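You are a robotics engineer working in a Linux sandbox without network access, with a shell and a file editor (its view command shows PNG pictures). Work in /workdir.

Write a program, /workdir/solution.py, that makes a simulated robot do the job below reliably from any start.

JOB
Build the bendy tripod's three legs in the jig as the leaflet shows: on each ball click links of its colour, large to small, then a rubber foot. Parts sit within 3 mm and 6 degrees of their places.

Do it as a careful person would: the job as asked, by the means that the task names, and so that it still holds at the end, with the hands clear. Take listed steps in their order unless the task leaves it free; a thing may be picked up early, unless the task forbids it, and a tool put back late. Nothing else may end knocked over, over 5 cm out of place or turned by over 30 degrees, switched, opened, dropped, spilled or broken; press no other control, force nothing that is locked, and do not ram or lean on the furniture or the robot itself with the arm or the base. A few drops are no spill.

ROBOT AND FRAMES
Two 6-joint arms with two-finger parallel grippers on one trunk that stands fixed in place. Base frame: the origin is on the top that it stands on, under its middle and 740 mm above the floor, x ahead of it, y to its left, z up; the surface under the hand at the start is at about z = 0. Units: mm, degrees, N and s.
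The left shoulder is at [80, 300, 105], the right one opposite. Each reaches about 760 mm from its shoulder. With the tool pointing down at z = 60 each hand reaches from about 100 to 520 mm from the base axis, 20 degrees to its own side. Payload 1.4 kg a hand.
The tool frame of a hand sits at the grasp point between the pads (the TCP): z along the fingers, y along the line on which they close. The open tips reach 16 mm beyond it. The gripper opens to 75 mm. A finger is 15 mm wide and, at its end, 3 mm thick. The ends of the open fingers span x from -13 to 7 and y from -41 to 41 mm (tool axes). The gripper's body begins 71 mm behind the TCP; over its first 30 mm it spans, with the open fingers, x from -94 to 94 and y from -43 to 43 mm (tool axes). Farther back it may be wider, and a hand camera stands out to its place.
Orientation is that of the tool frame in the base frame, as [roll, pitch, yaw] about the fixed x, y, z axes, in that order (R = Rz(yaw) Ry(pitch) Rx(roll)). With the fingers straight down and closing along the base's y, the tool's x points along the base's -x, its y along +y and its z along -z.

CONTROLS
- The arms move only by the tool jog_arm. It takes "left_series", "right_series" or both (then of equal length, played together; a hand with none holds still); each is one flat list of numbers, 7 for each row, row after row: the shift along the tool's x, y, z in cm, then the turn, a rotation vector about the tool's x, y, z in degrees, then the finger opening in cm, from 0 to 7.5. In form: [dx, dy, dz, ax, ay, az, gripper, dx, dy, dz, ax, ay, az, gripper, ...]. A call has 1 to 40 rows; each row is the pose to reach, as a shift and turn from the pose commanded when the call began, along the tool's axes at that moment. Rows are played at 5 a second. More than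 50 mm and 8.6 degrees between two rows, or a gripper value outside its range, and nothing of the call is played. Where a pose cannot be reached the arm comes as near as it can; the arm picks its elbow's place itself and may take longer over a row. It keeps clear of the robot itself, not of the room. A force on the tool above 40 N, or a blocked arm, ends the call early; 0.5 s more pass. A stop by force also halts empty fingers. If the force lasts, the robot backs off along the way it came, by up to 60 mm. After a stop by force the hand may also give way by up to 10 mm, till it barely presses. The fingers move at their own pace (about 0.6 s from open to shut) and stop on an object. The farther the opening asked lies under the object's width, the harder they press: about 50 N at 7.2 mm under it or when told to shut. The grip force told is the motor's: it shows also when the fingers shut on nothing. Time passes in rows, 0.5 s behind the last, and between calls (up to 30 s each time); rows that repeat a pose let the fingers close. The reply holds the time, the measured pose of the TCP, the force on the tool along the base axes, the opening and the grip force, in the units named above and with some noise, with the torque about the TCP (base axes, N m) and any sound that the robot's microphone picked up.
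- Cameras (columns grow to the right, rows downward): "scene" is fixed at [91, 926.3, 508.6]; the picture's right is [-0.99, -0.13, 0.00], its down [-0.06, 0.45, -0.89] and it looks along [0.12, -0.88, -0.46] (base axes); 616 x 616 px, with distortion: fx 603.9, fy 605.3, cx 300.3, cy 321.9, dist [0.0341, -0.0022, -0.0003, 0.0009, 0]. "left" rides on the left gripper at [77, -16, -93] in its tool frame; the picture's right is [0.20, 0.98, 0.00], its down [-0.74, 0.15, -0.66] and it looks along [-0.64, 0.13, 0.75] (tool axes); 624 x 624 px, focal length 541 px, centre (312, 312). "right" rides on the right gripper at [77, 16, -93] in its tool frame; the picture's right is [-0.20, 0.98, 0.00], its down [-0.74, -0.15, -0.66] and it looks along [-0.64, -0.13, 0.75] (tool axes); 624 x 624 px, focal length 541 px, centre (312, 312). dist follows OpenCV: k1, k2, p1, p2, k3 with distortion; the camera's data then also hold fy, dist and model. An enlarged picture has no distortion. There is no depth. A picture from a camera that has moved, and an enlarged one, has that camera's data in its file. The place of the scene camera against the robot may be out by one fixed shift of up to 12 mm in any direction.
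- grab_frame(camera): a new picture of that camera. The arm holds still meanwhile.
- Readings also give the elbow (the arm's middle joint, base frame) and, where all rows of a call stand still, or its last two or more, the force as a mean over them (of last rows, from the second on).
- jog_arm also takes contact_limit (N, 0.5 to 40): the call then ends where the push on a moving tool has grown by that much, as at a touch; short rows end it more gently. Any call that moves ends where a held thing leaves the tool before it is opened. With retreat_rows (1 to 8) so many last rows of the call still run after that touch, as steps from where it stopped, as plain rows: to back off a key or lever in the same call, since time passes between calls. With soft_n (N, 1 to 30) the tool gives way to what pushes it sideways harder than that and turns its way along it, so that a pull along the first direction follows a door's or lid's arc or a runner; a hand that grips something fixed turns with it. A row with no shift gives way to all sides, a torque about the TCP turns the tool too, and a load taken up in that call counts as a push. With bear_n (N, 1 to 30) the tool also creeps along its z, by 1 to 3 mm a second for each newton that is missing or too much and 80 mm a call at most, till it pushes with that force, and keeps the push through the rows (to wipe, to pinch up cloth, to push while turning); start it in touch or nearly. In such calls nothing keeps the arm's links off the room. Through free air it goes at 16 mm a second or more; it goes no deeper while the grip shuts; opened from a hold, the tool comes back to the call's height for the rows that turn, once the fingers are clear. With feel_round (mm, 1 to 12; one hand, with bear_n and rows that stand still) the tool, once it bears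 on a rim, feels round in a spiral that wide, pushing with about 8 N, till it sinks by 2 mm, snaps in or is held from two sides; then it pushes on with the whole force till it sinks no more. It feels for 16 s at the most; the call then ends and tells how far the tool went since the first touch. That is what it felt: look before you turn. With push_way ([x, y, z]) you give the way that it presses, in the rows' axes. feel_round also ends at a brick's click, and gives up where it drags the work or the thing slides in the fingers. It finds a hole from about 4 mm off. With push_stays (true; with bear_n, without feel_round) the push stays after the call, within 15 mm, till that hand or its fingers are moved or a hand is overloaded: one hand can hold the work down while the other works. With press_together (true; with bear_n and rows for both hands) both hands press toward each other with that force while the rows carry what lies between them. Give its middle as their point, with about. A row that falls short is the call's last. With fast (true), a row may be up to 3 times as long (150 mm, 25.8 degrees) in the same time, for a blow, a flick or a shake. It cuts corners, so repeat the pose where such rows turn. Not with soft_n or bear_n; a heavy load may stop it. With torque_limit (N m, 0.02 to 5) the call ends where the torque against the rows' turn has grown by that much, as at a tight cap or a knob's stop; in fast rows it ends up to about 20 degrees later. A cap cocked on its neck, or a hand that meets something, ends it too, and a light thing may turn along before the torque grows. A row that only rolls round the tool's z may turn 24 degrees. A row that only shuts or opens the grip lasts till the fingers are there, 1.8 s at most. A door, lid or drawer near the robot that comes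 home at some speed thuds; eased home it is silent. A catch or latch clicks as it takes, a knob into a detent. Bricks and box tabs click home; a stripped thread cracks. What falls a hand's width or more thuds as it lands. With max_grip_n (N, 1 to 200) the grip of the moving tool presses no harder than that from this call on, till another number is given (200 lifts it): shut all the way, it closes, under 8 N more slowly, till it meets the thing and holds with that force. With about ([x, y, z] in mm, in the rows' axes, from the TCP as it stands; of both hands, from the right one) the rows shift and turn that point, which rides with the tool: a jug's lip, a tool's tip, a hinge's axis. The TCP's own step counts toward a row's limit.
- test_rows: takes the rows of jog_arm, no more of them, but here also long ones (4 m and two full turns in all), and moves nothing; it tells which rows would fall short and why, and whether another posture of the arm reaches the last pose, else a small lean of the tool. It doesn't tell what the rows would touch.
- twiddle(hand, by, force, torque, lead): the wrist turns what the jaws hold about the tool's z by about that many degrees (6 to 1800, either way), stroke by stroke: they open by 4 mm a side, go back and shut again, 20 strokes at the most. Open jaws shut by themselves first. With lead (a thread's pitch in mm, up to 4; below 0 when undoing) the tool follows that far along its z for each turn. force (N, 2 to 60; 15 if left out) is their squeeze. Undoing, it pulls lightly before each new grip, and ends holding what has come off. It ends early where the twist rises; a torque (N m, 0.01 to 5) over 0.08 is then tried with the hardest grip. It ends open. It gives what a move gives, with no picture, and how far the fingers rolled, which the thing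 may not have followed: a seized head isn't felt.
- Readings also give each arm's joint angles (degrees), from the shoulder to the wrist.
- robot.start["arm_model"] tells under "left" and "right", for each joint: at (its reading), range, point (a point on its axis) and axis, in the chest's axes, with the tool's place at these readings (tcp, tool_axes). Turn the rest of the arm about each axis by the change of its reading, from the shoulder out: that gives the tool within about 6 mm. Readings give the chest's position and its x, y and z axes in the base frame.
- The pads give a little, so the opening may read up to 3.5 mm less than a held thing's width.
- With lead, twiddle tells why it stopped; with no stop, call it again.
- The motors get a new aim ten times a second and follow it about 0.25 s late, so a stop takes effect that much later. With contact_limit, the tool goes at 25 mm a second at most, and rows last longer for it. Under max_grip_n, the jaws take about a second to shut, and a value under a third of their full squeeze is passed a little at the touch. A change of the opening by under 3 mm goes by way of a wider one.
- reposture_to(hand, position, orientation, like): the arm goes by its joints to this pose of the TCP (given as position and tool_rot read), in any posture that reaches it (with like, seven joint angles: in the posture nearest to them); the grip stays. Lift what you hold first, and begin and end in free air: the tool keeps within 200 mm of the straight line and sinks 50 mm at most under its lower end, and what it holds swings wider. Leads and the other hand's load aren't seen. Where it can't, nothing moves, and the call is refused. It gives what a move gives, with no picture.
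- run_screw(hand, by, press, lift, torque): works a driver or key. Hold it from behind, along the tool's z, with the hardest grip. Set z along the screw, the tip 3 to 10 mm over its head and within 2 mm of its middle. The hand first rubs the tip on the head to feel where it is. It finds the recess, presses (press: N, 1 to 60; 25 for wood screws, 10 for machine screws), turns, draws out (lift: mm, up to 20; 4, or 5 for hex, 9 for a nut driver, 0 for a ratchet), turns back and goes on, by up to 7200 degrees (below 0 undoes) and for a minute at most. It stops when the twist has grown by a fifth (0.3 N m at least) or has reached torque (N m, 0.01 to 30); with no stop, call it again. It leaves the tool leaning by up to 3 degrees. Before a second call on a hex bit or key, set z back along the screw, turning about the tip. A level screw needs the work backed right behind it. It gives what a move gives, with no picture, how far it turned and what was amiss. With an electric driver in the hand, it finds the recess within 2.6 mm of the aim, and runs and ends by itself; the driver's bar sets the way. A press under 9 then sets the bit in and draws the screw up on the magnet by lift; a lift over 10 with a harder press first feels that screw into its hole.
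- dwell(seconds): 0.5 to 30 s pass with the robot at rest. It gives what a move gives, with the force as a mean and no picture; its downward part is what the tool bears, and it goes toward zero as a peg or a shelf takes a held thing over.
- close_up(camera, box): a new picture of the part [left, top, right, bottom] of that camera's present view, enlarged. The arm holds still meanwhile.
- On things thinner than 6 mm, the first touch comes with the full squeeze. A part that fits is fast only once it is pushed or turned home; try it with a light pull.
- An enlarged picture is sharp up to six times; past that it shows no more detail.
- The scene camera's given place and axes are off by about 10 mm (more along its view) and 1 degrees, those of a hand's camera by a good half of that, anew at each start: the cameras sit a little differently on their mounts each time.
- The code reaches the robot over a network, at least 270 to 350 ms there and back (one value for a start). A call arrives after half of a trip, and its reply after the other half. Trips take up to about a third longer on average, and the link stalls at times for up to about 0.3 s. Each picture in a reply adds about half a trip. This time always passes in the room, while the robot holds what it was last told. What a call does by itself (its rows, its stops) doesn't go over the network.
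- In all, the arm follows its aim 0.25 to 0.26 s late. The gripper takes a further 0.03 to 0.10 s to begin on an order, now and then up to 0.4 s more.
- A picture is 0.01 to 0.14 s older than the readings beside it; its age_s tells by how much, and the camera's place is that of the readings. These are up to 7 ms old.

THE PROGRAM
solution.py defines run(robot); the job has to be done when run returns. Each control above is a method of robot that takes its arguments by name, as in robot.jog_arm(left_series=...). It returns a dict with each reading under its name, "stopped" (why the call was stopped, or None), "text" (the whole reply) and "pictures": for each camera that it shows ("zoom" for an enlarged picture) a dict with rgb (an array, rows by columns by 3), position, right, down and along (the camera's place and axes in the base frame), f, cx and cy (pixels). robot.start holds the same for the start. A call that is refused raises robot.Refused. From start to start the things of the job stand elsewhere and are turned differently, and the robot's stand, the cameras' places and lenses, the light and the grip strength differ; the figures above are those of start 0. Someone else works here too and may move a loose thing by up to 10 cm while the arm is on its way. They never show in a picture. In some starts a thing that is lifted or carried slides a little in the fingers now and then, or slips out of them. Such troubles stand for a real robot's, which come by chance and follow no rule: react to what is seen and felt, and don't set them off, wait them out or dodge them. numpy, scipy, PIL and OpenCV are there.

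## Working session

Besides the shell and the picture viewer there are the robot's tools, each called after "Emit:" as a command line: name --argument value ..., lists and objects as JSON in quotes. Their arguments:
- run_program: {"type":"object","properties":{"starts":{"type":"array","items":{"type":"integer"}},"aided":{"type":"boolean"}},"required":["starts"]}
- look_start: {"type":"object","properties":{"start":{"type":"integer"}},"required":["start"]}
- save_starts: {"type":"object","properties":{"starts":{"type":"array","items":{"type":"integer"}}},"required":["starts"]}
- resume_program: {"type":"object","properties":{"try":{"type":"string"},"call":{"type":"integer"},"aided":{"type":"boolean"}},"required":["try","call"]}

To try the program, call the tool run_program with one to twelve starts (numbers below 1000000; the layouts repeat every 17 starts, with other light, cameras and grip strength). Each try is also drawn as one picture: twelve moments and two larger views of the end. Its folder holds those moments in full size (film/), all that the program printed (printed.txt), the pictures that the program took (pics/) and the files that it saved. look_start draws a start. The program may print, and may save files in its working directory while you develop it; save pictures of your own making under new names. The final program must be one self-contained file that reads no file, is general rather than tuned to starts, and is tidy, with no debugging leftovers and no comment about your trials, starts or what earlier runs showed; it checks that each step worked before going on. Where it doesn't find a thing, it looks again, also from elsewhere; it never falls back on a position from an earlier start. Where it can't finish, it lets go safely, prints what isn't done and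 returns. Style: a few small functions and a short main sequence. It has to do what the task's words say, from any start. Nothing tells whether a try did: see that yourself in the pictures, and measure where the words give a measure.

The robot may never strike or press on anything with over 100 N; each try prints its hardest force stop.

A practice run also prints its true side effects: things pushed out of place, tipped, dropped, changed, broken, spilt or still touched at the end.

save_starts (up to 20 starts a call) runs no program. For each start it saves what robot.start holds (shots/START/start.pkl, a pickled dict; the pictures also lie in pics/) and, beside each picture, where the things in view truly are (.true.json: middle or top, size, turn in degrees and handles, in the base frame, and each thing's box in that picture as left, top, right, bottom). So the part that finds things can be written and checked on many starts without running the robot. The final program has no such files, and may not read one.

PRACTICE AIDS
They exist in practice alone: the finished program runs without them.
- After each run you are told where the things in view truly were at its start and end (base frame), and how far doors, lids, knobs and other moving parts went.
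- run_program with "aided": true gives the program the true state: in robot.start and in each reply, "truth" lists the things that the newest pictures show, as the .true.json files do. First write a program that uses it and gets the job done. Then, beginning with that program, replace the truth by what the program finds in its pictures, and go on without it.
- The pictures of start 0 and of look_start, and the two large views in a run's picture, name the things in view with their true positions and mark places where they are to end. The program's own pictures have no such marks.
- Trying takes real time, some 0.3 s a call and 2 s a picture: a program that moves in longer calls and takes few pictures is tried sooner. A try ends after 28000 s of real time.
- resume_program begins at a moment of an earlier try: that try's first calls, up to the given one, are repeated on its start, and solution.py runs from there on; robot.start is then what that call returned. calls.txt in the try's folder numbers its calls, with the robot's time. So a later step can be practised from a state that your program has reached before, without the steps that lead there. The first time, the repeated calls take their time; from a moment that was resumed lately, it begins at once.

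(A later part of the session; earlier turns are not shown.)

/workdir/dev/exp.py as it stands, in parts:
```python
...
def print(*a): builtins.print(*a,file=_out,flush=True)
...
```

Emit:
run_program --starts '[85,86,87,88,89,90,91,92]'

```text
start 85: the program ran to its end; ended at 698 s after 417 calls; force stops 0; side effects: none; picture: runs/027_start85/film.png
truly, at the start (base frame, mm): large orange link middle [141.0, 243.0, 27.0], turned -85.0 degrees; medium orange link middle [142.0, 22.0, 25.0], turned 130.0 degrees; small orange link middle [395.0, 198.0, 22.0], turned -169.0 degrees; rubber foot middle [345.0, 2.0, 15.0], turned -6.0 degrees; large teal link middle [336.0, 95.0, 27.0], turned -75.0 degrees; medium teal link middle [343.0, 305.0, 25.0], turned -42.0 degrees; small teal link middle [134.0, -193.0, 22.0], turned -175.0 degrees; large white link middle [424.0, 461.0, 27.0], turned -99.0 degrees; medium white link middle [165.0, 89.0, 25.0], turned -67.0 degrees; small white link middle [308.0, -199.0, 22.0], turned 28.0 degrees; rubber foot middle [170.0, 319.0, 15.0], turned -134.0 degrees; bendy tripod head middle [279.0, 180.0, 46.0], turned -90.0 degrees; leaflet middle [581.0, 99.0, 133.0], turned -93.0 degrees
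truly, at the end (base frame, mm): large orange link middle [311.0, 180.0, 95.0], turned -127.0 degrees; medium orange link middle [311.0, 180.0, 135.0], turned 178.0 degrees; small orange link middle [311.0, 180.0, 170.0], turned -139.0 degrees; rubber foot middle [311.0, 180.0, 197.0], turned 15.0 degrees; large teal link middle [264.0, 207.0, 95.0], turned -91.0 degrees; medium teal link middle [264.0, 207.0, 135.0], turned -97.0 degrees; small teal link middle [264.0, 207.0, 170.0], turned -81.0 degrees; rubber foot middle [264.0, 153.0, 197.0], turned 30.0 degrees; large white link middle [264.0, 153.0, 95.0], turned -113.0 degrees; medium white link middle [264.0, 153.0, 135.0], turned -2.0 degrees; small white link middle [264.0, 153.0, 170.0], turned 56.0 degrees; rubber foot middle [264.0, 207.0, 197.0], turned 155.0 degrees; bendy tripod head middle [280.0, 180.0, 46.0], turned -90.0 degrees; dive filter middle [322.0, -745.0, 35.0], turned -90.0 degrees; anti-fog insert middle [360.0, -745.0, 26.0], turned -90.0 degrees; filter block middle [344.0, -745.0, 9.0], turned -90.0 degrees
All three legs are built.

start 86: the program ran to its end; ended at 714 s after 446 calls; force stops 0; side effects: none; picture: runs/027_start86/film.png
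truly, at the start (base frame, mm): large orange link middle [320.0, 295.0, 27.0], turned -158.0 degrees; medium orange link middle [341.0, -268.0, 25.0], turned -100.0 degrees; small orange link middle [175.0, -81.0, 22.0], turned -15.0 degrees; rubber foot middle [340.0, -177.0, 15.0], turned -78.0 degrees; large teal link middle [174.0, -389.0, 27.0], turned -66.0 degrees; medium teal link middle [250.0, 79.0, 25.0], turned -116.0 degrees; small teal link middle [183.0, -200.0, 22.0], turned -129.0 degrees; rubber foot middle [200.0, 297.0, 15.0], turned -160.0 degrees; large white link middle [116.0, 35.0, 27.0], turned -31.0 degrees; medium white link middle [386.0, 42.0, 25.0], turned 163.0 degrees; small white link middle [276.0, -160.0, 22.0], turned -116.0 degrees; leaflet middle [557.0, -29.0, 133.0], turned -88.0 degrees; bendy tripod head middle [279.0, -20.0, 46.0], turned -90.0 degrees
truly, at the end (base frame, mm): large teal link middle [264.0, 7.0, 95.0], turned 108.0 degrees; medium teal link middle [264.0, 7.0, 135.0], turned -100.0 degrees; rubber foot middle [264.0, -46.0, 197.0], turned 72.0 degrees; large white link middle [264.0, -46.0, 95.0], turned -82.0 degrees; medium white link middle [264.0, -46.0, 135.0], turned 126.0 degrees; small white link middle [264.0, -46.0, 170.0], turned -104.0 degrees; bendy tripod head middle [279.0, -19.0, 46.0], turned -90.0 degrees
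Setback: a part has been moved.
All three legs are built.

start 87: the program ran to its end; ended at 695 s after 420 calls; force stops 0; side effects: none; picture: runs/027_start87/film.png
truly, at the start (base frame, mm): large orange link middle [255.0, 236.0, 27.0], turned -52.0 degrees; medium orange link middle [364.0, 209.0, 25.0], turned 38.0 degrees; small orange link middle [231.0, -102.0, 22.0], turned 132.0 degrees; rubber foot middle [328.0, -275.0, 15.0], turned 67.0 degrees; large teal link middle [379.0, -54.0, 27.0], turned 44.0 degrees; medium teal link middle [244.0, 367.0, 25.0], turned 151.0 degrees; small teal link middle [170.0, -377.0, 22.0], turned -39.0 degrees; large white link middle [174.0, 47.0, 27.0], turned -170.0 degrees; medium white link middle [334.0, -190.0, 25.0], turned -148.0 degrees; small white link middle [408.0, -301.0, 22.0], turned -105.0 degrees; leaflet middle [554.0, 102.0, 133.0], turned -84.0 degrees; bendy tripod head middle [279.0, -20.0, 46.0], turned -90.0 degrees
truly, at the end (base frame, mm): large orange link middle [310.0, -20.0, 95.0], turned -101.0 degrees; medium orange link middle [310.0, -20.0, 135.0], turned 4.0 degrees; small orange link middle [310.0, -20.0, 170.0], turned 115.0 degrees; rubber foot middle [310.0, -20.0, 197.0], turned 110.0 degrees; large teal link middle [263.0, 7.0, 95.0], turned 105.0 degrees; medium teal link middle [263.0, 7.0, 135.0], turned 64.0 degrees; large white link middle [263.0, -46.0, 95.0], turned 177.0 degrees; medium white link middle [263.0, -46.0, 135.0], turned -112.0 degrees; small white link middle [263.0, -46.0, 170.0], turned -52.0 degrees; rubber foot middle [263.0, -46.0, 197.0], turned -11.0 degrees; bendy tripod head middle [279.0, -20.0, 46.0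], turned -90.0 degrees
All three legs are built.

start 88: the program ran to its end; ended at 725 s after 456 calls; force stops 0; side effects: none; picture: runs/027_start88/film.png
truly, at the start (base frame, mm): large orange link middle [247.0, 439.0, 27.0], turned -174.0 degrees; medium orange link middle [220.0, -46.0, 25.0], turned -68.0 degrees; small orange link middle [245.0, 242.0, 22.0], turned 49.0 degrees; rubber foot middle [453.0, -78.0, 15.0], turned 58.0 degrees; large teal link middle [321.0, -128.0, 27.0], turned 41.0 degrees; small teal link middle [313.0, 26.0, 22.0], turned 98.0 degrees; rubber foot middle [147.0, 396.0, 15.0], turned 23.0 degrees; large white link middle [351.0, 208.0, 27.0], turned -73.0 degrees; medium white link middle [123.0, 20.0, 25.0], turned -2.0 degrees; small white link middle [347.0, 80.0, 22.0], turned -66.0 degrees; rubber foot middle [176.0, 286.0, 15.0], turned -51.0 degrees; leaflet middle [538.0, 216.0, 133.0], turned -85.0 degrees; bendy tripod head middle [229.0, 130.0, 46.0], turned -90.0 degrees
truly, at the end (base frame, mm): large orange link middle [260.0, 130.0, 95.0], turned 114.0 degrees; medium orange link middle [260.0, 130.0, 135.0], turned -42.0 degrees; small orange link middle [260.0, 130.0, 170.0], turned 12.0 degrees; rubber foot middle [260.0, 130.0, 197.0], turned 62.0 degrees; large teal link middle [214.0, 156.0, 95.0], turned 49.0 degrees; medium teal link middle [214.0, 156.0, 135.0], turned 142.0 degrees; small teal link middle [214.0, 156.0, 170.0], turned 74.0 degrees; rubber foot middle [214.0, 103.0, 197.0], turned -114.0 degrees; medium white link middle [214.0, 103.0, 135.0], turned -34.0 degrees; small white link middle [214.0, 103.0, 170.0], turned -41.0 degrees; rubber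 foot middle [214.0, 156.0, 197.0], turned -115.0 degrees; bendy tripod head middle [229.0, 130.0, 46.0], turned -90.0 degrees; leaflet middle [538.0, 216.0, 133.0], turned -85.0 degrees; dive filter middle [272.0, -795.0, 35.0], turned -90.0 degrees; anti-fog insert middle [310.0, -795.0, 26.0], turned -90.0 degrees
All three legs are built.

start 89: the program ran to its end; ended at 720 s after 449 calls; force stops 0; side effects: none; picture: runs/027_start89/film.png
truly, at the start (base frame, mm): large orange link middle [117.0, 157.0, 27.0], turned -179.0 degrees; medium orange link middle [283.0, -313.0, 25.0], turned -69.0 degrees; small orange link middle [415.0, 186.0, 22.0], turned -169.0 degrees; rubber foot middle [213.0, -83.0, 15.0], turned -81.0 degrees; large teal link middle [412.0, -197.0, 27.0], turned 10.0 degrees; medium teal link middle [320.0, 415.0, 25.0], turned 39.0 degrees; small teal link middle [451.0, 23.0, 22.0], turned 46.0 degrees; rubber foot middle [317.0, 477.0, 15.0], turned 29.0 degrees; large white link middle [366.0, 36.0, 27.0], turned 30.0 degrees; small white link middle [229.0, -273.0, 22.0], turned 67.0 degrees; rubber foot middle [134.0, 287.0, 15.0], turned -69.0 degrees; leaflet middle [591.0, 178.0, 133.0], turned -88.0 degrees; bendy tripod head middle [279.0, 80.0, 46.0], turned -90.0 degrees
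truly, at the end (base frame, mm): large orange link middle [310.0, 80.0, 95.0], turned 125.0 degrees; medium orange link middle [310.0, 80.0, 135.0], turned -2.0 degrees; small orange link middle [310.0, 80.0, 170.0], turned 168.0 degrees; rubber foot middle [310.0, 80.0, 197.0], turned -54.0 degrees; medium teal link middle [264.0, 106.0, 135.0], turned -40.0 degrees; small teal link middle [264.0, 106.0, 170.0], turned 78.0 degrees; rubber foot middle [264.0, 53.0, 197.0], turned -55.0 degrees; large white link middle [264.0, 53.0, 95.0], turned -77.0 degrees; medium white link middle [264.0, 53.0, 135.0], turned -90.0 degrees; small white link middle [264.0, 53.0, 170.0], turned 148.0 degrees; rubber foot middle [264.0, 106.0, 197.0], turned 135.0 degrees; bendy tripod head middle [279.0, 79.0, 46.0], turned -90.0 degrees
All three legs are built.

start 90: the program ran to its end; ended at 741 s after 436 calls; force stops 0; side effects: none; picture: runs/027_start90/film.png
truly, at the start (base frame, mm): large orange link middle [145.0, 217.0, 27.0], turned -102.0 degrees; medium orange link middle [280.0, 168.0, 25.0], turned 34.0 degrees; small orange link middle [355.0, -188.0, 22.0], turned -88.0 degrees; rubber foot middle [205.0, -436.0, 15.0], turned 170.0 degrees; medium teal link middle [151.0, -83.0, 25.0], turned -97.0 degrees; small teal link middle [419.0, -172.0, 22.0], turned -76.0 degrees; rubber foot middle [120.0, 32.0, 15.0], turned -131.0 degrees; large white link middle [211.0, 353.0, 27.0], turned 35.0 degrees; medium white link middle [248.0, -330.0, 25.0], turned -165.0 degrees; small white link middle [332.0, -391.0, 22.0], turned 92.0 degrees; rubber foot middle [428.0, 270.0, 15.0], turned 104.0 degrees; bendy tripod head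 middle [279.0, -20.0, 46.0], turned -90.0 degrees; leaflet middle [591.0, -27.0, 133.0], turned -85.0 degrees
truly, at the end (base frame, mm): large orange link middle [310.0, -20.0, 95.0], turned -172.0 degrees; medium orange link middle [310.0, -20.0, 135.0], turned 12.0 degrees; small orange link middle [310.0, -20.0, 170.0], turned -61.0 degrees; rubber foot middle [263.0, 7.0, 197.0], turned -71.0 degrees; large teal link middle [263.0, 7.0, 95.0], turned -152.0 degrees; medium teal link middle [263.0, 7.0, 135.0], turned -76.0 degrees; small teal link middle [263.0, 7.0, 170.0], turned -41.0 degrees; rubber foot middle [263.0, -47.0, 197.0], turned -171.0 degrees; large white link middle [263.0, -47.0, 95.0], turned -139.0 degrees; medium white link middle [263.0, -47.0, 135.0], turned -76.0 degrees; small white link middle [263.0, -47.0, 170.0], turned 159.0 degrees; rubber foot middle [310.0, -20.0, 197.0], turned 55.0 degrees; bendy tripod head middle [279.0, -20.0, 46.0], turned -90.0 degrees
Setback: a part has been moved.
All three legs are built.

start 91: the program ran to its end; ended at 720 s after 440 calls; force stops 0; side effects: none; picture: runs/027_start91/film.png
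truly, at the start (base frame, mm): large orange link middle [324.0, 281.0, 27.0], turned -57.0 degrees; medium orange link middle [436.0, 46.0, 25.0], turned -86.0 degrees; small orange link middle [221.0, -59.0, 22.0], turned -54.0 degrees; rubber foot middle [467.0, -275.0, 15.0], turned 35.0 degrees; large teal link middle [305.0, -331.0, 27.0], turned -134.0 degrees; medium teal link middle [340.0, -66.0, 25.0], turned 95.0 degrees; rubber foot middle [327.0, 165.0, 15.0], turned 55.0 degrees; large white link middle [118.0, -11.0, 27.0], turned 54.0 degrees; medium white link middle [228.0, -143.0, 25.0], turned 110.0 degrees; small white link middle [196.0, 128.0, 22.0], turned 43.0 degrees; rubber foot middle [157.0, 197.0, 15.0], turned 2.0 degrees; leaflet middle [571.0, 105.0, 133.0], turned -92.0 degrees; bendy tripod head middle [279.0, 30.0, 46.0], turned -90.0 degrees
truly, at the end (base frame, mm): large orange link middle [310.0, 30.0, 95.0], turned -100.0 degrees; medium orange link middle [310.0, 30.0, 135.0], turned -98.0 degrees; small orange link middle [310.0, 30.0, 170.0], turned -58.0 degrees; rubber foot middle [264.0, 3.0, 197.0], turned 88.0 degrees; large teal link middle [264.0, 57.0, 95.0], turned -6.0 degrees; medium teal link middle [264.0, 57.0, 135.0], turned 86.0 degrees; small teal link middle [264.0, 57.0, 170.0], turned 103.0 degrees; rubber foot middle [310.0, 30.0, 197.0], turned 34.0 degrees; large white link middle [264.0, 3.0, 95.0], turned 9.0 degrees; medium white link middle [264.0, 3.0, 135.0], turned 122.0 degrees; small white link middle [264.0, 3.0, 170.0], turned 18.0 degrees; rubber foot middle [264.0, 57.0, 197.0], turned 20.0 degrees; bendy tripod head middle [279.0, 30.0, 46.0], turned -90.0 degrees
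Setback: a part has been moved.
All three legs are built.

start 92: the program ran to its end; ended at 734 s after 434 calls; force stops 0; side effects: none; picture: runs/027_start92/film.png
truly, at the start (base frame, mm): large orange link middle [375.0, 278.0, 27.0], turned -132.0 degrees; medium orange link middle [248.0, -226.0, 25.0], turned 143.0 degrees; small orange link middle [354.0, 83.0, 22.0], turned -119.0 degrees; large teal link middle [461.0, -201.0, 27.0], turned 105.0 degrees; medium teal link middle [219.0, 207.0, 25.0], turned 57.0 degrees; rubber foot middle [163.0, 188.0, 15.0], turned -89.0 degrees; large white link middle [176.0, 25.0, 27.0], turned 40.0 degrees; medium white link middle [459.0, -335.0, 25.0], turned -20.0 degrees; small white link middle [356.0, -202.0, 22.0], turned 173.0 degrees; rubber foot middle [242.0, 86.0, 15.0], turned 19.0 degrees; leaflet middle [572.0, 80.0, 133.0], turned -89.0 degrees; bendy tripod head middle [279.0, -20.0, 46.0], turned -90.0 degrees
truly, at the end (base frame, mm): large orange link middle [311.0, -19.0, 95.0], turned -180.0 degrees; medium orange link middle [311.0, -19.0, 135.0], turned -169.0 degrees; small orange link middle [311.0, -19.0, 170.0], turned -93.0 degrees; rubber foot middle [311.0, -19.0, 197.0], turned 79.0 degrees; medium teal link middle [264.0, 7.0, 135.0], turned 10.0 degrees; small teal link middle [264.0, 7.0, 170.0], turned 26.0 degrees; rubber foot middle [264.0, -46.0, 197.0], turned -86.0 degrees; large white link middle [264.0, -46.0, 95.0], turned 21.0 degrees; medium white link middle [264.0, -46.0, 135.0], turned 45.0 degrees; small white link middle [264.0, -46.0, 170.0], turned -154.0 degrees; rubber foot middle [264.0, 7.0, 197.0], turned 14.0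 degrees; bendy tripod head middle [280.0, -19.0, 46.0], turned -90.0 degrees
All three legs are built.
```

```bash
cd /workdir && cmp solution.py /tmp/final1.py && echo same && ls runs/027_start86 runs/027_start86/film && ls runs/027_start86/pics | sort -n | tail -6 && tail -12 runs/027_start86/calls.txt | cut -c1-160 && python3 - <<'E'
import glob,cv2,numpy as np
rows=[]
for s in (86,87):
    f=sorted(glob.glob(f'runs/027_start{s}/pics/*.png'),key=lambda f:int(f.split('/')[-1].split('_')[0]))
    pick=[f[-11],f[-7],f[-1]]; print(pick)
    ims=[cv2.resize(((cv2.imread(p)/255)**.7*255).astype(np.uint8),(480,480),interpolation=cv2.INTER_AREA) for p in pick]
    for im,p in zip(ims,pick): cv2.putText(im,f'{s} '+p.split('/')[-1],(5,18),0,.55,(0,255,255),2)
    rows.append(np.hstack(ims))
cv2.imwrite('pics/a.png',np.vstack(rows))
E
```

```text
same
runs/027_start86:
calls.txt
film
film.png
pics
printed.txt
solution.py

runs/027_start86/film:
00_0s.png
01_26s.png
02_54s.png
03_79s.png
04_138s.png
05_180s.png
06_245s.png
07_308s.png
08_384s.png
09_485s.png
10_598s.png
11_714s.png
473_right.json
473_right.png
476_right.json
476_right.png
489_right.json
489_right.png
435 698.4 s jog_arm
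436 699.4 s jog_arm
437 700.5 s jog_arm
438 701.5 s jog_arm
439 702.5 s jog_arm
440 703.5 s jog_arm
441 704.5 s jog_arm
442 705.6 s jog_arm
443 707.0 s jog_arm
444 708.4 s jog_arm
445 708.7 s grab_frame
446 714.0 s jog_arm
['runs/027_start86/pics/434_left.png', 'runs/027_start86/pics/447_left.png', 'runs/027_start86/pics/489_right.png']
['runs/027_start87/pics/403_right.png', 'runs/027_start87/pics/431_right.png', 'runs/027_start87/pics/463_right.png']
```

View /workdir/pics/a.png

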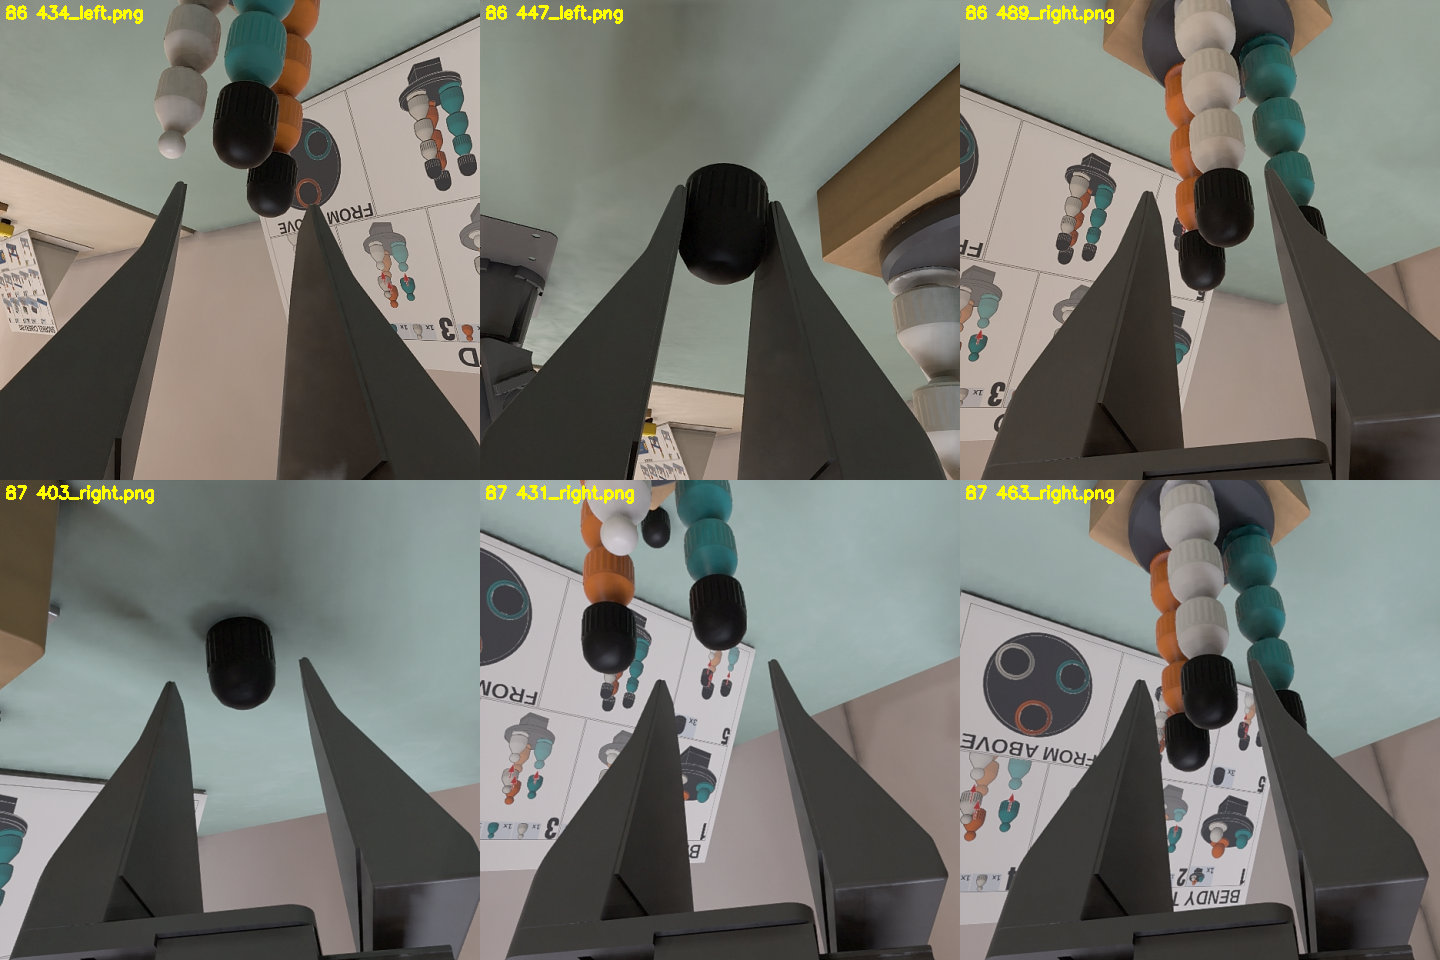

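View /workdir/runs/027_start86/film.png

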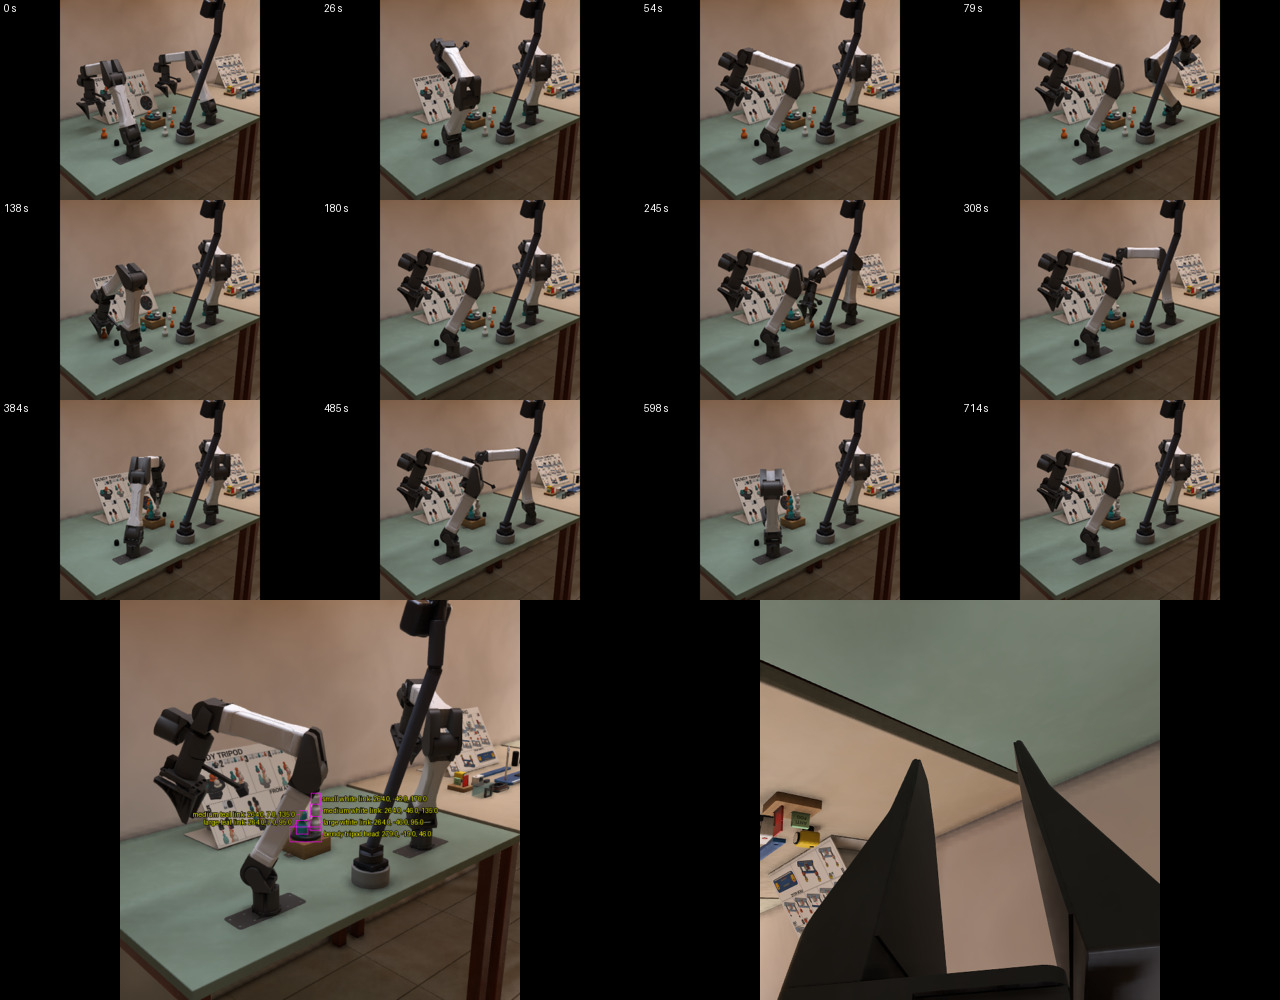

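Emit:
run_program --starts '[93,94,95,96,97,98,99,100]'

```text
start 93: the program ran to its end; ended at 719 s after 424 calls; force stops 0; side effects: none; picture: runs/028_start93/film.png
truly, at the start (base frame, mm): large orange link middle [320.0, 159.0, 27.0], turned -6.0 degrees; medium orange link middle [312.0, -171.0, 25.0], turned -37.0 degrees; small orange link middle [373.0, 296.0, 22.0], turned -34.0 degrees; rubber foot middle [303.0, -245.0, 15.0], turned -143.0 degrees; large teal link middle [208.0, -286.0, 27.0], turned -89.0 degrees; small teal link middle [372.0, -263.0, 22.0], turned -142.0 degrees; rubber foot middle [514.0, 267.0, 15.0], turned -85.0 degrees; large white link middle [292.0, 229.0, 27.0], turned 25.0 degrees; medium white link middle [190.0, 45.0, 25.0], turned 74.0 degrees; small white link middle [407.0, -75.0, 22.0], turned -158.0 degrees; rubber foot middle [33.0, 77.0, 15.0], turned 69.0 degrees; bendy tripod head middle [279.0, -20.0, 46.0], turned -90.0 degrees; leaflet middle [564.0, -1.0, 133.0], turned -83.0 degrees
truly, at the end (base frame, mm): medium orange link middle [310.0, -20.0, 135.0], turned -17.0 degrees; small orange link middle [310.0, -20.0, 170.0], turned -86.0 degrees; rubber foot middle [264.0, 7.0, 197.0], turned -99.0 degrees; large teal link middle [264.0, 7.0, 95.0], turned -69.0 degrees; small teal link middle [264.0, 7.0, 170.0], turned -95.0 degrees; rubber foot middle [310.0, -20.0, 197.0], turned -141.0 degrees; large white link middle [264.0, -47.0, 95.0], turned 10.0 degrees; medium white link middle [264.0, -47.0, 135.0], turned 42.0 degrees; rubber foot middle [33.0, 77.0, 15.0], turned 69.0 degrees; bendy tripod head middle [279.0, -20.0, 46.0], turned -90.0 degrees
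Setback: a part has been moved.
Setback: the small white link slipped out.
Setback: the small white link is out of reach.
Not done: small of the white leg, foot of the white leg.

start 94: the program ran to its end; ended at 657 s after 413 calls; force stops 0; side effects: none; picture: runs/028_start94/film.png
truly, at the start (base frame, mm): large orange link middle [317.0, 393.0, 27.0], turned 60.0 degrees; medium orange link middle [311.0, 315.0, 25.0], turned 47.0 degrees; small orange link middle [348.0, 127.0, 22.0], turned -164.0 degrees; rubber foot middle [375.0, -80.0, 15.0], turned 107.0 degrees; large teal link middle [202.0, -194.0, 27.0], turned 27.0 degrees; medium teal link middle [144.0, 158.0, 25.0], turned 95.0 degrees; small teal link middle [151.0, 79.0, 22.0], turned -178.0 degrees; rubber foot middle [193.0, 403.0, 15.0], turned -133.0 degrees; large white link middle [415.0, 479.0, 27.0], turned -25.0 degrees; medium white link middle [232.0, -100.0, 25.0], turned -76.0 degrees; small white link middle [239.0, 258.0, 22.0], turned -7.0 degrees; rubber foot middle [214.0, 350.0, 15.0], turned -21.0 degrees; leaflet middle [538.0, 171.0, 133.0], turned -92.0 degrees
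truly, at the end (base frame, mm): large orange link middle [260.0, 129.0, 95.0], turned 2.0 degrees; medium orange link middle [260.0, 129.0, 135.0], turned 5.0 degrees; small orange link middle [260.0, 129.0, 170.0], turned -162.0 degrees; rubber foot middle [260.0, 129.0, 197.0], turned 117.0 degrees; large teal link middle [214.0, 156.0, 95.0], turned 45.0 degrees; medium teal link middle [214.0, 156.0, 135.0], turned 42.0 degrees; small teal link middle [214.0, 156.0, 170.0], turned 168.0 degrees; rubber foot middle [214.0, 156.0, 197.0], turned 120.0 degrees; large white link middle [214.0, 103.0, 95.0], turned -56.0 degrees; medium white link middle [214.0, 103.0, 135.0], turned -72.0 degrees; small white link middle [214.0, 103.0, 170.0], turned -68.0 degrees; rubber foot middle [214.0, 103.0, 197.0], turned -117.0 degrees; bendy tripod head middle [229.0, 129.0, 46.0], turned -90.0 degrees; leaflet middle [538.0, 171.0, 133.0], turned -92.0 degrees; dive filter middle [272.0, -795.0, 35.0], turned -90.0 degrees; anti-fog insert middle [310.0, -795.0, 26.0], turned -90.0 degrees
All three legs are built.

start 95: the program ran to its end; ended at 676 s after 407 calls; force stops 0; side effects: none; picture: runs/028_start95/film.png
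truly, at the start (base frame, mm): large orange link middle [408.0, 359.0, 27.0], turned -98.0 degrees; medium orange link middle [237.0, -412.0, 25.0], turned -112.0 degrees; small orange link middle [251.0, -166.0, 22.0], turned -144.0 degrees; rubber foot middle [353.0, -147.0, 15.0], turned 124.0 degrees; large teal link middle [365.0, -334.0, 27.0], turned 133.0 degrees; medium teal link middle [213.0, 103.0, 25.0], turned 57.0 degrees; small teal link middle [313.0, -219.0, 22.0], turned 14.0 degrees; rubber foot middle [403.0, -98.0, 15.0], turned 24.0 degrees; large white link middle [212.0, 257.0, 27.0], turned 85.0 degrees; medium white link middle [186.0, -395.0, 25.0], turned -8.0 degrees; small white link middle [246.0, 170.0, 22.0], turned -169.0 degrees; rubber foot middle [347.0, 190.0, 15.0], turned -54.0 degrees; leaflet middle [586.0, 113.0, 133.0], turned -90.0 degrees; bendy tripod head middle [279.0, -20.0, 46.0], turned -90.0 degrees
truly, at the end (base frame, mm): large orange link middle [310.0, -20.0, 95.0], turned -162.0 degrees; medium orange link middle [310.0, -20.0, 135.0], turned -23.0 degrees; small orange link middle [310.0, -20.0, 170.0], turned -132.0 degrees; rubber foot middle [264.0, 7.0, 197.0], turned 153.0 degrees; large teal link middle [264.0, 7.0, 95.0], turned 144.0 degrees; medium teal link middle [264.0, 7.0, 135.0], turned 54.0 degrees; small teal link middle [264.0, 7.0, 170.0], turned 54.0 degrees; rubber foot middle [264.0, -46.0, 197.0], turned 46.0 degrees; large white link middle [264.0, -46.0, 95.0], turned -50.0 degrees; medium white link middle [264.0, -46.0, 135.0], turned 119.0 degrees; small white link middle [264.0, -46.0, 170.0], turned 174.0 degrees; rubber foot middle [310.0, -20.0, 197.0], turned -85.0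 degrees; bendy tripod head middle [279.0, -20.0, 46.0], turned -90.0 degrees
All three legs are built.

start 96: the program ran to its end; ended at 642 s after 401 calls; force stops 0; side effects: none; picture: runs/028_start96/film.png
truly, at the start (base frame, mm): large orange link middle [134.0, 141.0, 27.0], turned -49.0 degrees; medium orange link middle [317.0, -295.0, 25.0], turned 127.0 degrees; small orange link middle [341.0, 499.0, 22.0], turned -114.0 degrees; rubber foot middle [117.0, -171.0, 15.0], turned -100.0 degrees; large teal link middle [276.0, -200.0, 27.0], turned -44.0 degrees; medium teal link middle [191.0, 118.0, 25.0], turned -63.0 degrees; small teal link middle [285.0, -119.0, 22.0], turned -90.0 degrees; rubber foot middle [157.0, 403.0, 15.0], turned -157.0 degrees; medium white link middle [415.0, 84.0, 25.0], turned 55.0 degrees; small white link middle [213.0, -55.0, 22.0], turned 162.0 degrees; rubber foot middle [251.0, 301.0, 15.0], turned -79.0 degrees; bendy tripod head middle [279.0, 80.0, 46.0], turned -90.0 degrees; leaflet middle [564.0, 36.0, 133.0], turned -93.0 degrees
truly, at the end (base frame, mm): large orange link middle [311.0, 79.0, 95.0], turned -56.0 degrees; medium orange link middle [311.0, 79.0, 135.0], turned 180.0 degrees; small orange link middle [311.0, 79.0, 170.0], turned 170.0 degrees; rubber foot middle [311.0, 79.0, 197.0], turned -43.0 degrees; large teal link middle [264.0, 106.0, 95.0], turned -36.0 degrees; medium teal link middle [264.0, 106.0, 135.0], turned -105.0 degrees; small teal link middle [264.0, 106.0, 170.0], turned -72.0 degrees; rubber foot middle [264.0, 106.0, 197.0], turned 85.0 degrees; large white link middle [264.0, 53.0, 95.0], turned -97.0 degrees; medium white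 link middle [264.0, 53.0, 135.0], turned 59.0 degrees; small white link middle [264.0, 53.0, 170.0], turned 179.0 degrees; rubber foot middle [264.0, 53.0, 197.0], turned -152.0 degrees; bendy tripod head middle [280.0, 79.0, 46.0], turned -90.0 degrees
All three legs are built.

start 97: the program ran to its end; ended at 690 s after 434 calls; force stops 0; side effects: none; picture: runs/028_start97/film.png
truly, at the start (base frame, mm): large orange link middle [149.0, 194.0, 27.0], turned 147.0 degrees; medium orange link middle [261.0, 197.0, 25.0], turned 16.0 degrees; small orange link middle [188.0, 73.0, 22.0], turned 175.0 degrees; rubber foot middle [239.0, -276.0, 15.0], turned -161.0 degrees; large teal link middle [421.0, -107.0, 27.0], turned -130.0 degrees; medium teal link middle [261.0, 484.0, 25.0], turned 177.0 degrees; small teal link middle [357.0, -234.0, 22.0], turned -110.0 degrees; rubber foot middle [197.0, 137.0, 15.0], turned -170.0 degrees; large white link middle [404.0, 212.0, 27.0], turned 111.0 degrees; medium white link middle [329.0, -85.0, 25.0], turned -6.0 degrees; small white link middle [404.0, 49.0, 22.0], turned 152.0 degrees; rubber foot middle [326.0, 270.0, 15.0], turned 39.0 degrees; leaflet middle [565.0, 159.0, 133.0], turned -88.0 degrees; bendy tripod head middle [279.0, 80.0, 46.0], turned -90.0 degrees
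truly, at the end (base frame, mm): large orange link middle [311.0, 79.0, 95.0], turned 126.0 degrees; medium orange link middle [311.0, 79.0, 135.0], turned -6.0 degrees; small orange link middle [311.0, 79.0, 170.0], turned 165.0 degrees; rubber foot middle [264.0, 106.0, 197.0], turned -131.0 degrees; large teal link middle [264.0, 106.0, 95.0], turned -140.0 degrees; medium teal link middle [264.0, 106.0, 135.0], turned 74.0 degrees; small teal link middle [264.0, 106.0, 170.0], turned -93.0 degrees; rubber foot middle [264.0, 53.0, 197.0], turned 160.0 degrees; large white link middle [264.0, 53.0, 95.0], turned 127.0 degrees; medium white link middle [264.0, 53.0, 135.0], turned 15.0 degrees; small white link middle [264.0, 53.0, 170.0], turned 165.0 degrees; rubber foot middle [311.0, 79.0, 197.0], turned 4.0 degrees; bendy tripod head middle [280.0, 79.0, 46.0], turned -90.0 degrees; leaflet middle [565.0, 159.0, 133.0], turned -88.0 degrees
All three legs are built.

start 98: the program ran to its end; ended at 644 s after 404 calls; force stops 0; side effects: none; picture: runs/028_start98/film.png
truly, at the start (base frame, mm): large orange link middle [317.0, 260.0, 27.0], turned -108.0 degrees; medium orange link middle [113.0, -126.0, 25.0], turned -146.0 degrees; small orange link middle [198.0, 400.0, 22.0], turned -1.0 degrees; rubber foot middle [289.0, -172.0, 15.0], turned -47.0 degrees; large teal link middle [133.0, 43.0, 27.0], turned -50.0 degrees; small teal link middle [173.0, -90.0, 22.0], turned -69.0 degrees; rubber foot middle [329.0, 315.0, 15.0], turned 171.0 degrees; large white link middle [201.0, 200.0, 27.0], turned 107.0 degrees; medium white link middle [300.0, -290.0, 25.0], turned -24.0 degrees; small white link middle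 [424.0, -30.0, 22.0], turned 136.0 degrees; rubber foot middle [229.0, 509.0, 15.0], turned 18.0 degrees; bendy tripod head middle [279.0, 80.0, 46.0], turned -90.0 degrees; leaflet middle [588.0, 83.0, 133.0], turned -86.0 degrees
truly, at the end (base frame, mm): large orange link middle [311.0, 79.0, 95.0], turned -141.0 degrees; medium orange link middle [311.0, 79.0, 135.0], turned -96.0 degrees; small orange link middle [311.0, 79.0, 170.0], turned -104.0 degrees; rubber foot middle [264.0, 53.0, 197.0], turned -33.0 degrees; large teal link middle [264.0, 106.0, 95.0], turned -33.0 degrees; medium teal link middle [264.0, 106.0, 135.0], turned 91.0 degrees; small teal link middle [264.0, 106.0, 170.0], turned -47.0 degrees; rubber foot middle [311.0, 79.0, 197.0], turned 125.0 degrees; large white link middle [264.0, 53.0, 95.0], turned 86.0 degrees; medium white link middle [264.0, 53.0, 135.0], turned 31.0 degrees; small white link middle [264.0, 53.0, 170.0], turned 104.0 degrees; rubber foot middle [264.0, 106.0, 197.0], turned -79.0 degrees; bendy tripod head middle [280.0, 79.0, 46.0], turned -90.0 degrees
All three legs are built.

start 99: the program ran to its end; ended at 689 s after 434 calls; force stops 0; side effects: none; picture: runs/028_start99/film.png
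truly, at the start (base frame, mm): large orange link middle [224.0, 318.0, 27.0], turned -105.0 degrees; medium orange link middle [185.0, 216.0, 25.0], turned 92.0 degrees; small orange link middle [292.0, 532.0, 22.0], turned 0.0 degrees; rubber foot middle [133.0, 42.0, 15.0], turned 149.0 degrees; large teal link middle [340.0, 3.0, 27.0], turned -124.0 degrees; medium teal link middle [294.0, 367.0, 25.0], turned 103.0 degrees; small teal link middle [424.0, 54.0, 22.0], turned -103.0 degrees; rubber foot middle [365.0, 285.0, 15.0], turned -93.0 degrees; large white link middle [307.0, 484.0, 27.0], turned 174.0 degrees; medium white link middle [411.0, 211.0, 25.0], turned -30.0 degrees; small white link middle [197.0, -54.0, 22.0], turned -49.0 degrees; leaflet middle [588.0, 197.0, 133.0], turned -94.0 degrees; bendy tripod head middle [279.0, 130.0, 46.0], turned -90.0 degrees
truly, at the end (base frame, mm): large orange link middle [311.0, 130.0, 95.0], turned -170.0 degrees; medium orange link middle [311.0, 130.0, 135.0], turned 90.0 degrees; small orange link middle [311.0, 130.0, 170.0], turned -73.0 degrees; rubber foot middle [264.0, 103.0, 197.0], turned 136.0 degrees; large teal link middle [264.0, 156.0, 95.0], turned -150.0 degrees; medium teal link middle [264.0, 156.0, 135.0], turned 35.0 degrees; small teal link middle [264.0, 156.0, 170.0], turned -118.0 degrees; rubber foot middle [311.0, 130.0, 197.0], turned -122.0 degrees; large white link middle [264.0, 103.0, 95.0], turned 101.0 degrees; medium white link middle [264.0, 103.0, 135.0], turned -20.0 degrees; small white link middle [264.0, 103.0, 170.0], turned -24.0 degrees; rubber foot middle [264.0, 156.0, 197.0], turned 94.0 degrees; bendy tripod head middle [280.0, 130.0, 46.0], turned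 -90.0 degrees
All three legs are built.

start 100: the program ran to its end; ended at 622 s after 408 calls; force stops 0; side effects: none; picture: runs/028_start100/film.png
truly, at the start (base frame, mm): large orange link middle [381.0, 361.0, 27.0], turned 162.0 degrees; medium orange link middle [227.0, 192.0, 25.0], turned -162.0 degrees; small orange link middle [286.0, 283.0, 22.0], turned 46.0 degrees; rubber foot middle [253.0, -10.0, 15.0], turned 157.0 degrees; large teal link middle [213.0, 25.0, 27.0], turned 71.0 degrees; medium teal link middle [474.0, 387.0, 25.0], turned -2.0 degrees; small teal link middle [155.0, 111.0, 22.0], turned -59.0 degrees; rubber foot middle [569.0, 309.0, 15.0], turned -89.0 degrees; large white link middle [368.0, -1.0, 27.0], turned -45.0 degrees; medium white link middle [165.0, -40.0, 25.0], turned -63.0 degrees; small white link middle [57.0, 77.0, 22.0], turned -9.0 degrees; rubber foot middle [419.0, 467.0, 15.0], turned 132.0 degrees; bendy tripod head middle [325.0, 142.0, 46.0], turned -135.0 degrees; leaflet middle [497.0, -102.0, 133.0], turned -136.0 degrees
truly, at the end (base frame, mm): large orange link middle [347.0, 120.0, 95.0], turned 119.0 degrees; medium orange link middle [347.0, 120.0, 135.0], turned -176.0 degrees; small orange link middle [347.0, 120.0, 170.0], turned 18.0 degrees; rubber foot middle [347.0, 120.0, 197.0], turned -176.0 degrees; large teal link middle [333.0, 171.0, 95.0], turned 84.0 degrees; medium teal link middle [333.0, 171.0, 135.0], turned -61.0 degrees; small teal link middle [333.0, 171.0, 170.0], turned -43.0 degrees; rubber foot middle [333.0, 171.0, 197.0], turned -115.0 degrees; large white link middle [295.0, 134.0, 95.0], turned -65.0 degrees; medium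 white link middle [295.0, 134.0, 135.0], turned -25.0 degrees; small white link middle [295.0, 134.0, 170.0], turned 77.0 degrees; rubber foot middle [295.0, 134.0, 197.0], turned 72.0 degrees; bendy tripod head middle [325.0, 142.0, 46.0], turned -135.0 degrees; leaflet middle [497.0, -102.0, 133.0], turned -136.0 degrees
All three legs are built.
```

```bash
cd /workdir && cat runs/028_start93/printed.txt && grep -v 'jog_arm$' runs/028_start93/calls.txt | awk '{printf "%s:%s:%s ", $1,$2,substr($4,1,2)}' | tail -c 1500; echo; ls runs/028_start93/pics/*.png | xargs -n1 basename | sort -n | tail -48 | tr '\n' ' '; ls runs/028_start93/film
```

```text
Setback: a part has been moved.
Setback: the small white link slipped out.
Setback: the small white link is out of reach.
Not done: small of the white leg, foot of the white leg.
6:13.5:gr 8:16.2:gr 10:19.0:gr 12:21.7:gr 14:23.7:gr 16:26.4:gr 18:29.2:gr 20:32.0:gr 22:34.5:gr 24:36.5:gr 26:39.4:gr 28:42.4:gr 30:45.3:gr 34:59.0:gr 36:61.7:gr 38:64.5:gr 40:67.3:gr 42:69.5:gr 44:72.1:gr 46:74.8:gr 48:77.6:gr 50:80.2:gr 52:82.2:gr 54:85.1:gr 56:88.2:gr 58:91.1:gr 63:135.8:gr 65:140.0:gr 73:149.8:gr 75:152.6:gr 78:155.5:gr 89:167.7:gr 91:178.7:gr 94:183.5:gr 99:190.1:gr 102:198.0:gr 105:200.9:gr 118:215.4:gr 122:229.8:gr 124:233.5:gr 134:245.7:gr 137:251.6:gr 140:254.6:gr 152:267.8:gr 155:277.7:gr 157:281.4:gr 162:287.4:gr 165:291.6:gr 168:294.6:gr 180:307.9:gr 183:321.4:gr 185:328.4:gr 189:334.3:gr 194:340.4:gr 197:345.0:gr 200:348.1:gr 212:361.5:gr 214:370.9:gr 216:374.6:gr 222:381.7:gr 225:387.7:gr 227:389.9:gr 239:403.2:gr 242:413.6:gr 244:416.9:gr 249:422.9:gr 251:426.7:gr 254:429.7:gr 267:444.1:gr 270:456.3:gr 273:460.5:gr 278:466.5:gr 281:472.3:gr 284:475.4:gr 296:488.7:gr 300:499.0:gr 302:502.4:gr 307:508.5:gr 309:513.1:dw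 313:524.9:gr 315:527.6:gr 317:530.5:gr 319:532.9:gr 321:535.2:gr 323:537.9:gr 325:540.7:gr 327:543.5:gr 329:545.6:gr 331:548.0:gr 333:550.9:gr 335:553.9:gr 337:556.2:gr 341:578.8:gr 343:581.6:gr 345:584.4:gr 347:586.7:gr 349:588.9:gr 351:591.6:gr 353:594.4:gr 355:597.1:gr 357:599.2:gr 359:601.4:gr 361:604.3:gr 363:607.3:gr 365:609.6:gr 369:638.1:gr 371:641.4:gr 376:647.3:gr 379:652.6:gr 381:654.6:gr 394:669.0:gr 397:682.0:gr 399:685.0:gr 404:691.0:gr 407:696.1:gr 411:700.4:gr 423:713.7:gr 
303_left.png 306_right.png 309_right.png 315_right.png 318_right.png 321_right.png 334_right.png 338_right.png 340_right.png 345_right.png 352_right.png 354_right.png 356_right.png 358_right.png 360_right.png 362_right.png 364_right.png 366_right.png 368_right.png 370_right.png 373_right.png 375_right.png 377_right.png 382_left.png 384_left.png 386_left.png 388_left.png 390_left.png 392_left.png 394_left.png 396_left.png 398_left.png 400_left.png 402_left.png 404_left.png 407_left.png 411_left.png 413_left.png 419_left.png 422_left.png 424_left.png 437_left.png 441_right.png 443_right.png 448_right.png 451_right.png 455_right.png 467_right.png 00_0s.png
01_26s.png
02_54s.png
03_85s.png
04_143s.png
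05_188s.png
06_239s.png
07_296s.png
08_374s.png
09_489s.png
10_609s.png
11_719s.png
```

View /workdir/runs/028_start93/film.png

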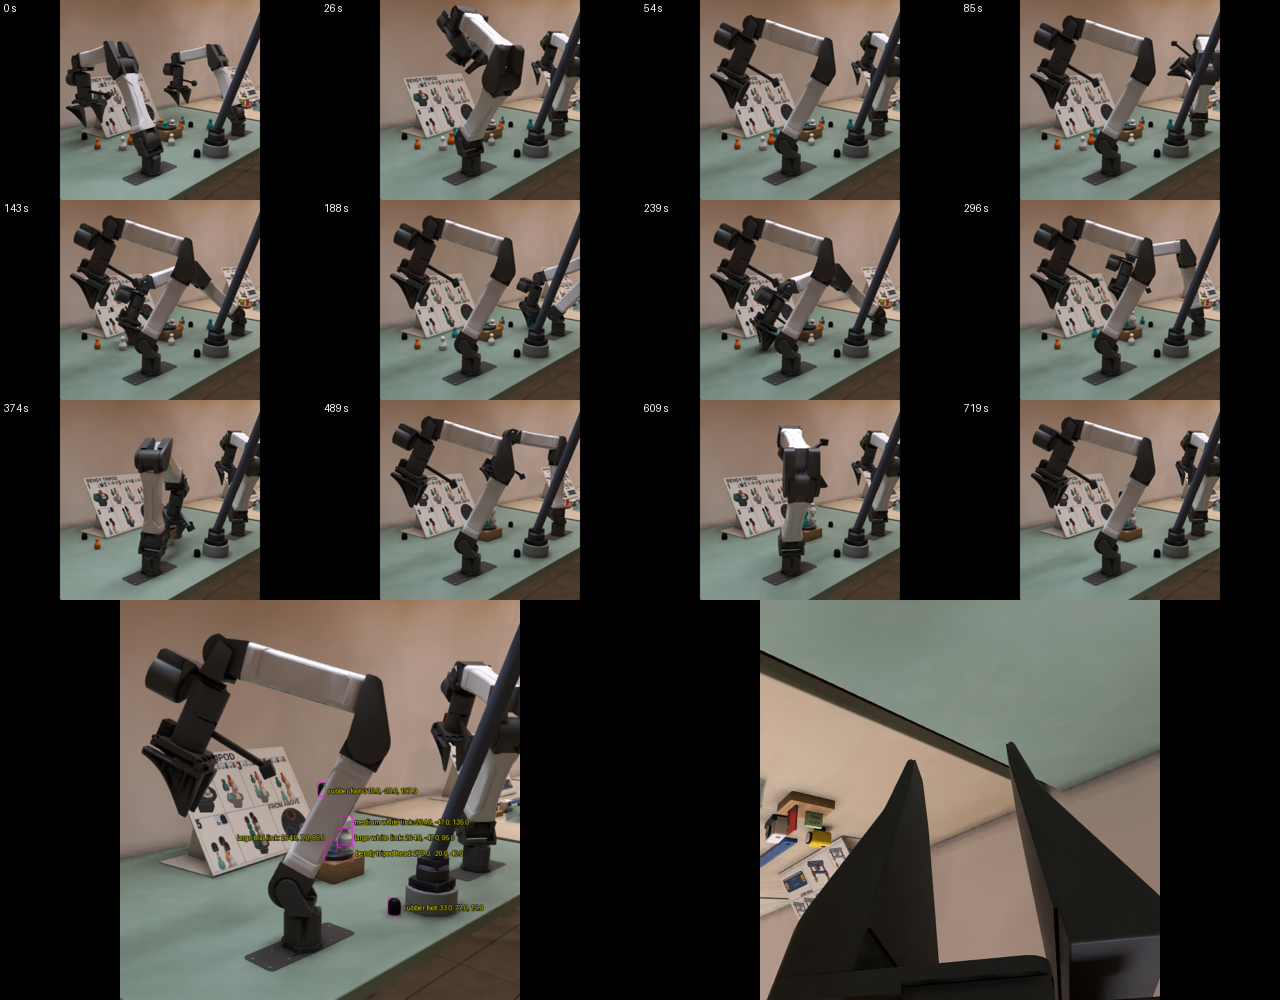

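```bash
cd /workdir && python3 - <<'E'
import cv2,numpy as np
names='340_right 345_right 352_right 354_right 356_right 358_right 366_right 368_right 375_right 384_left 386_left 392_left'.split()
ims=[]
for n in names:
    im=cv2.resize(((cv2.imread(f'runs/028_start93/pics/{n}.png')/255)**.7*255).astype(np.uint8),(400,400),interpolation=cv2.INTER_AREA); cv2.putText(im,n,(5,18),0,.55,(0,255,255),2); ims.append(im)
cv2.imwrite('pics/a.png',np.vstack([np.hstack(ims[i:i+4]) for i in (0,4,8)]))
E
```

```text
(no output)
```

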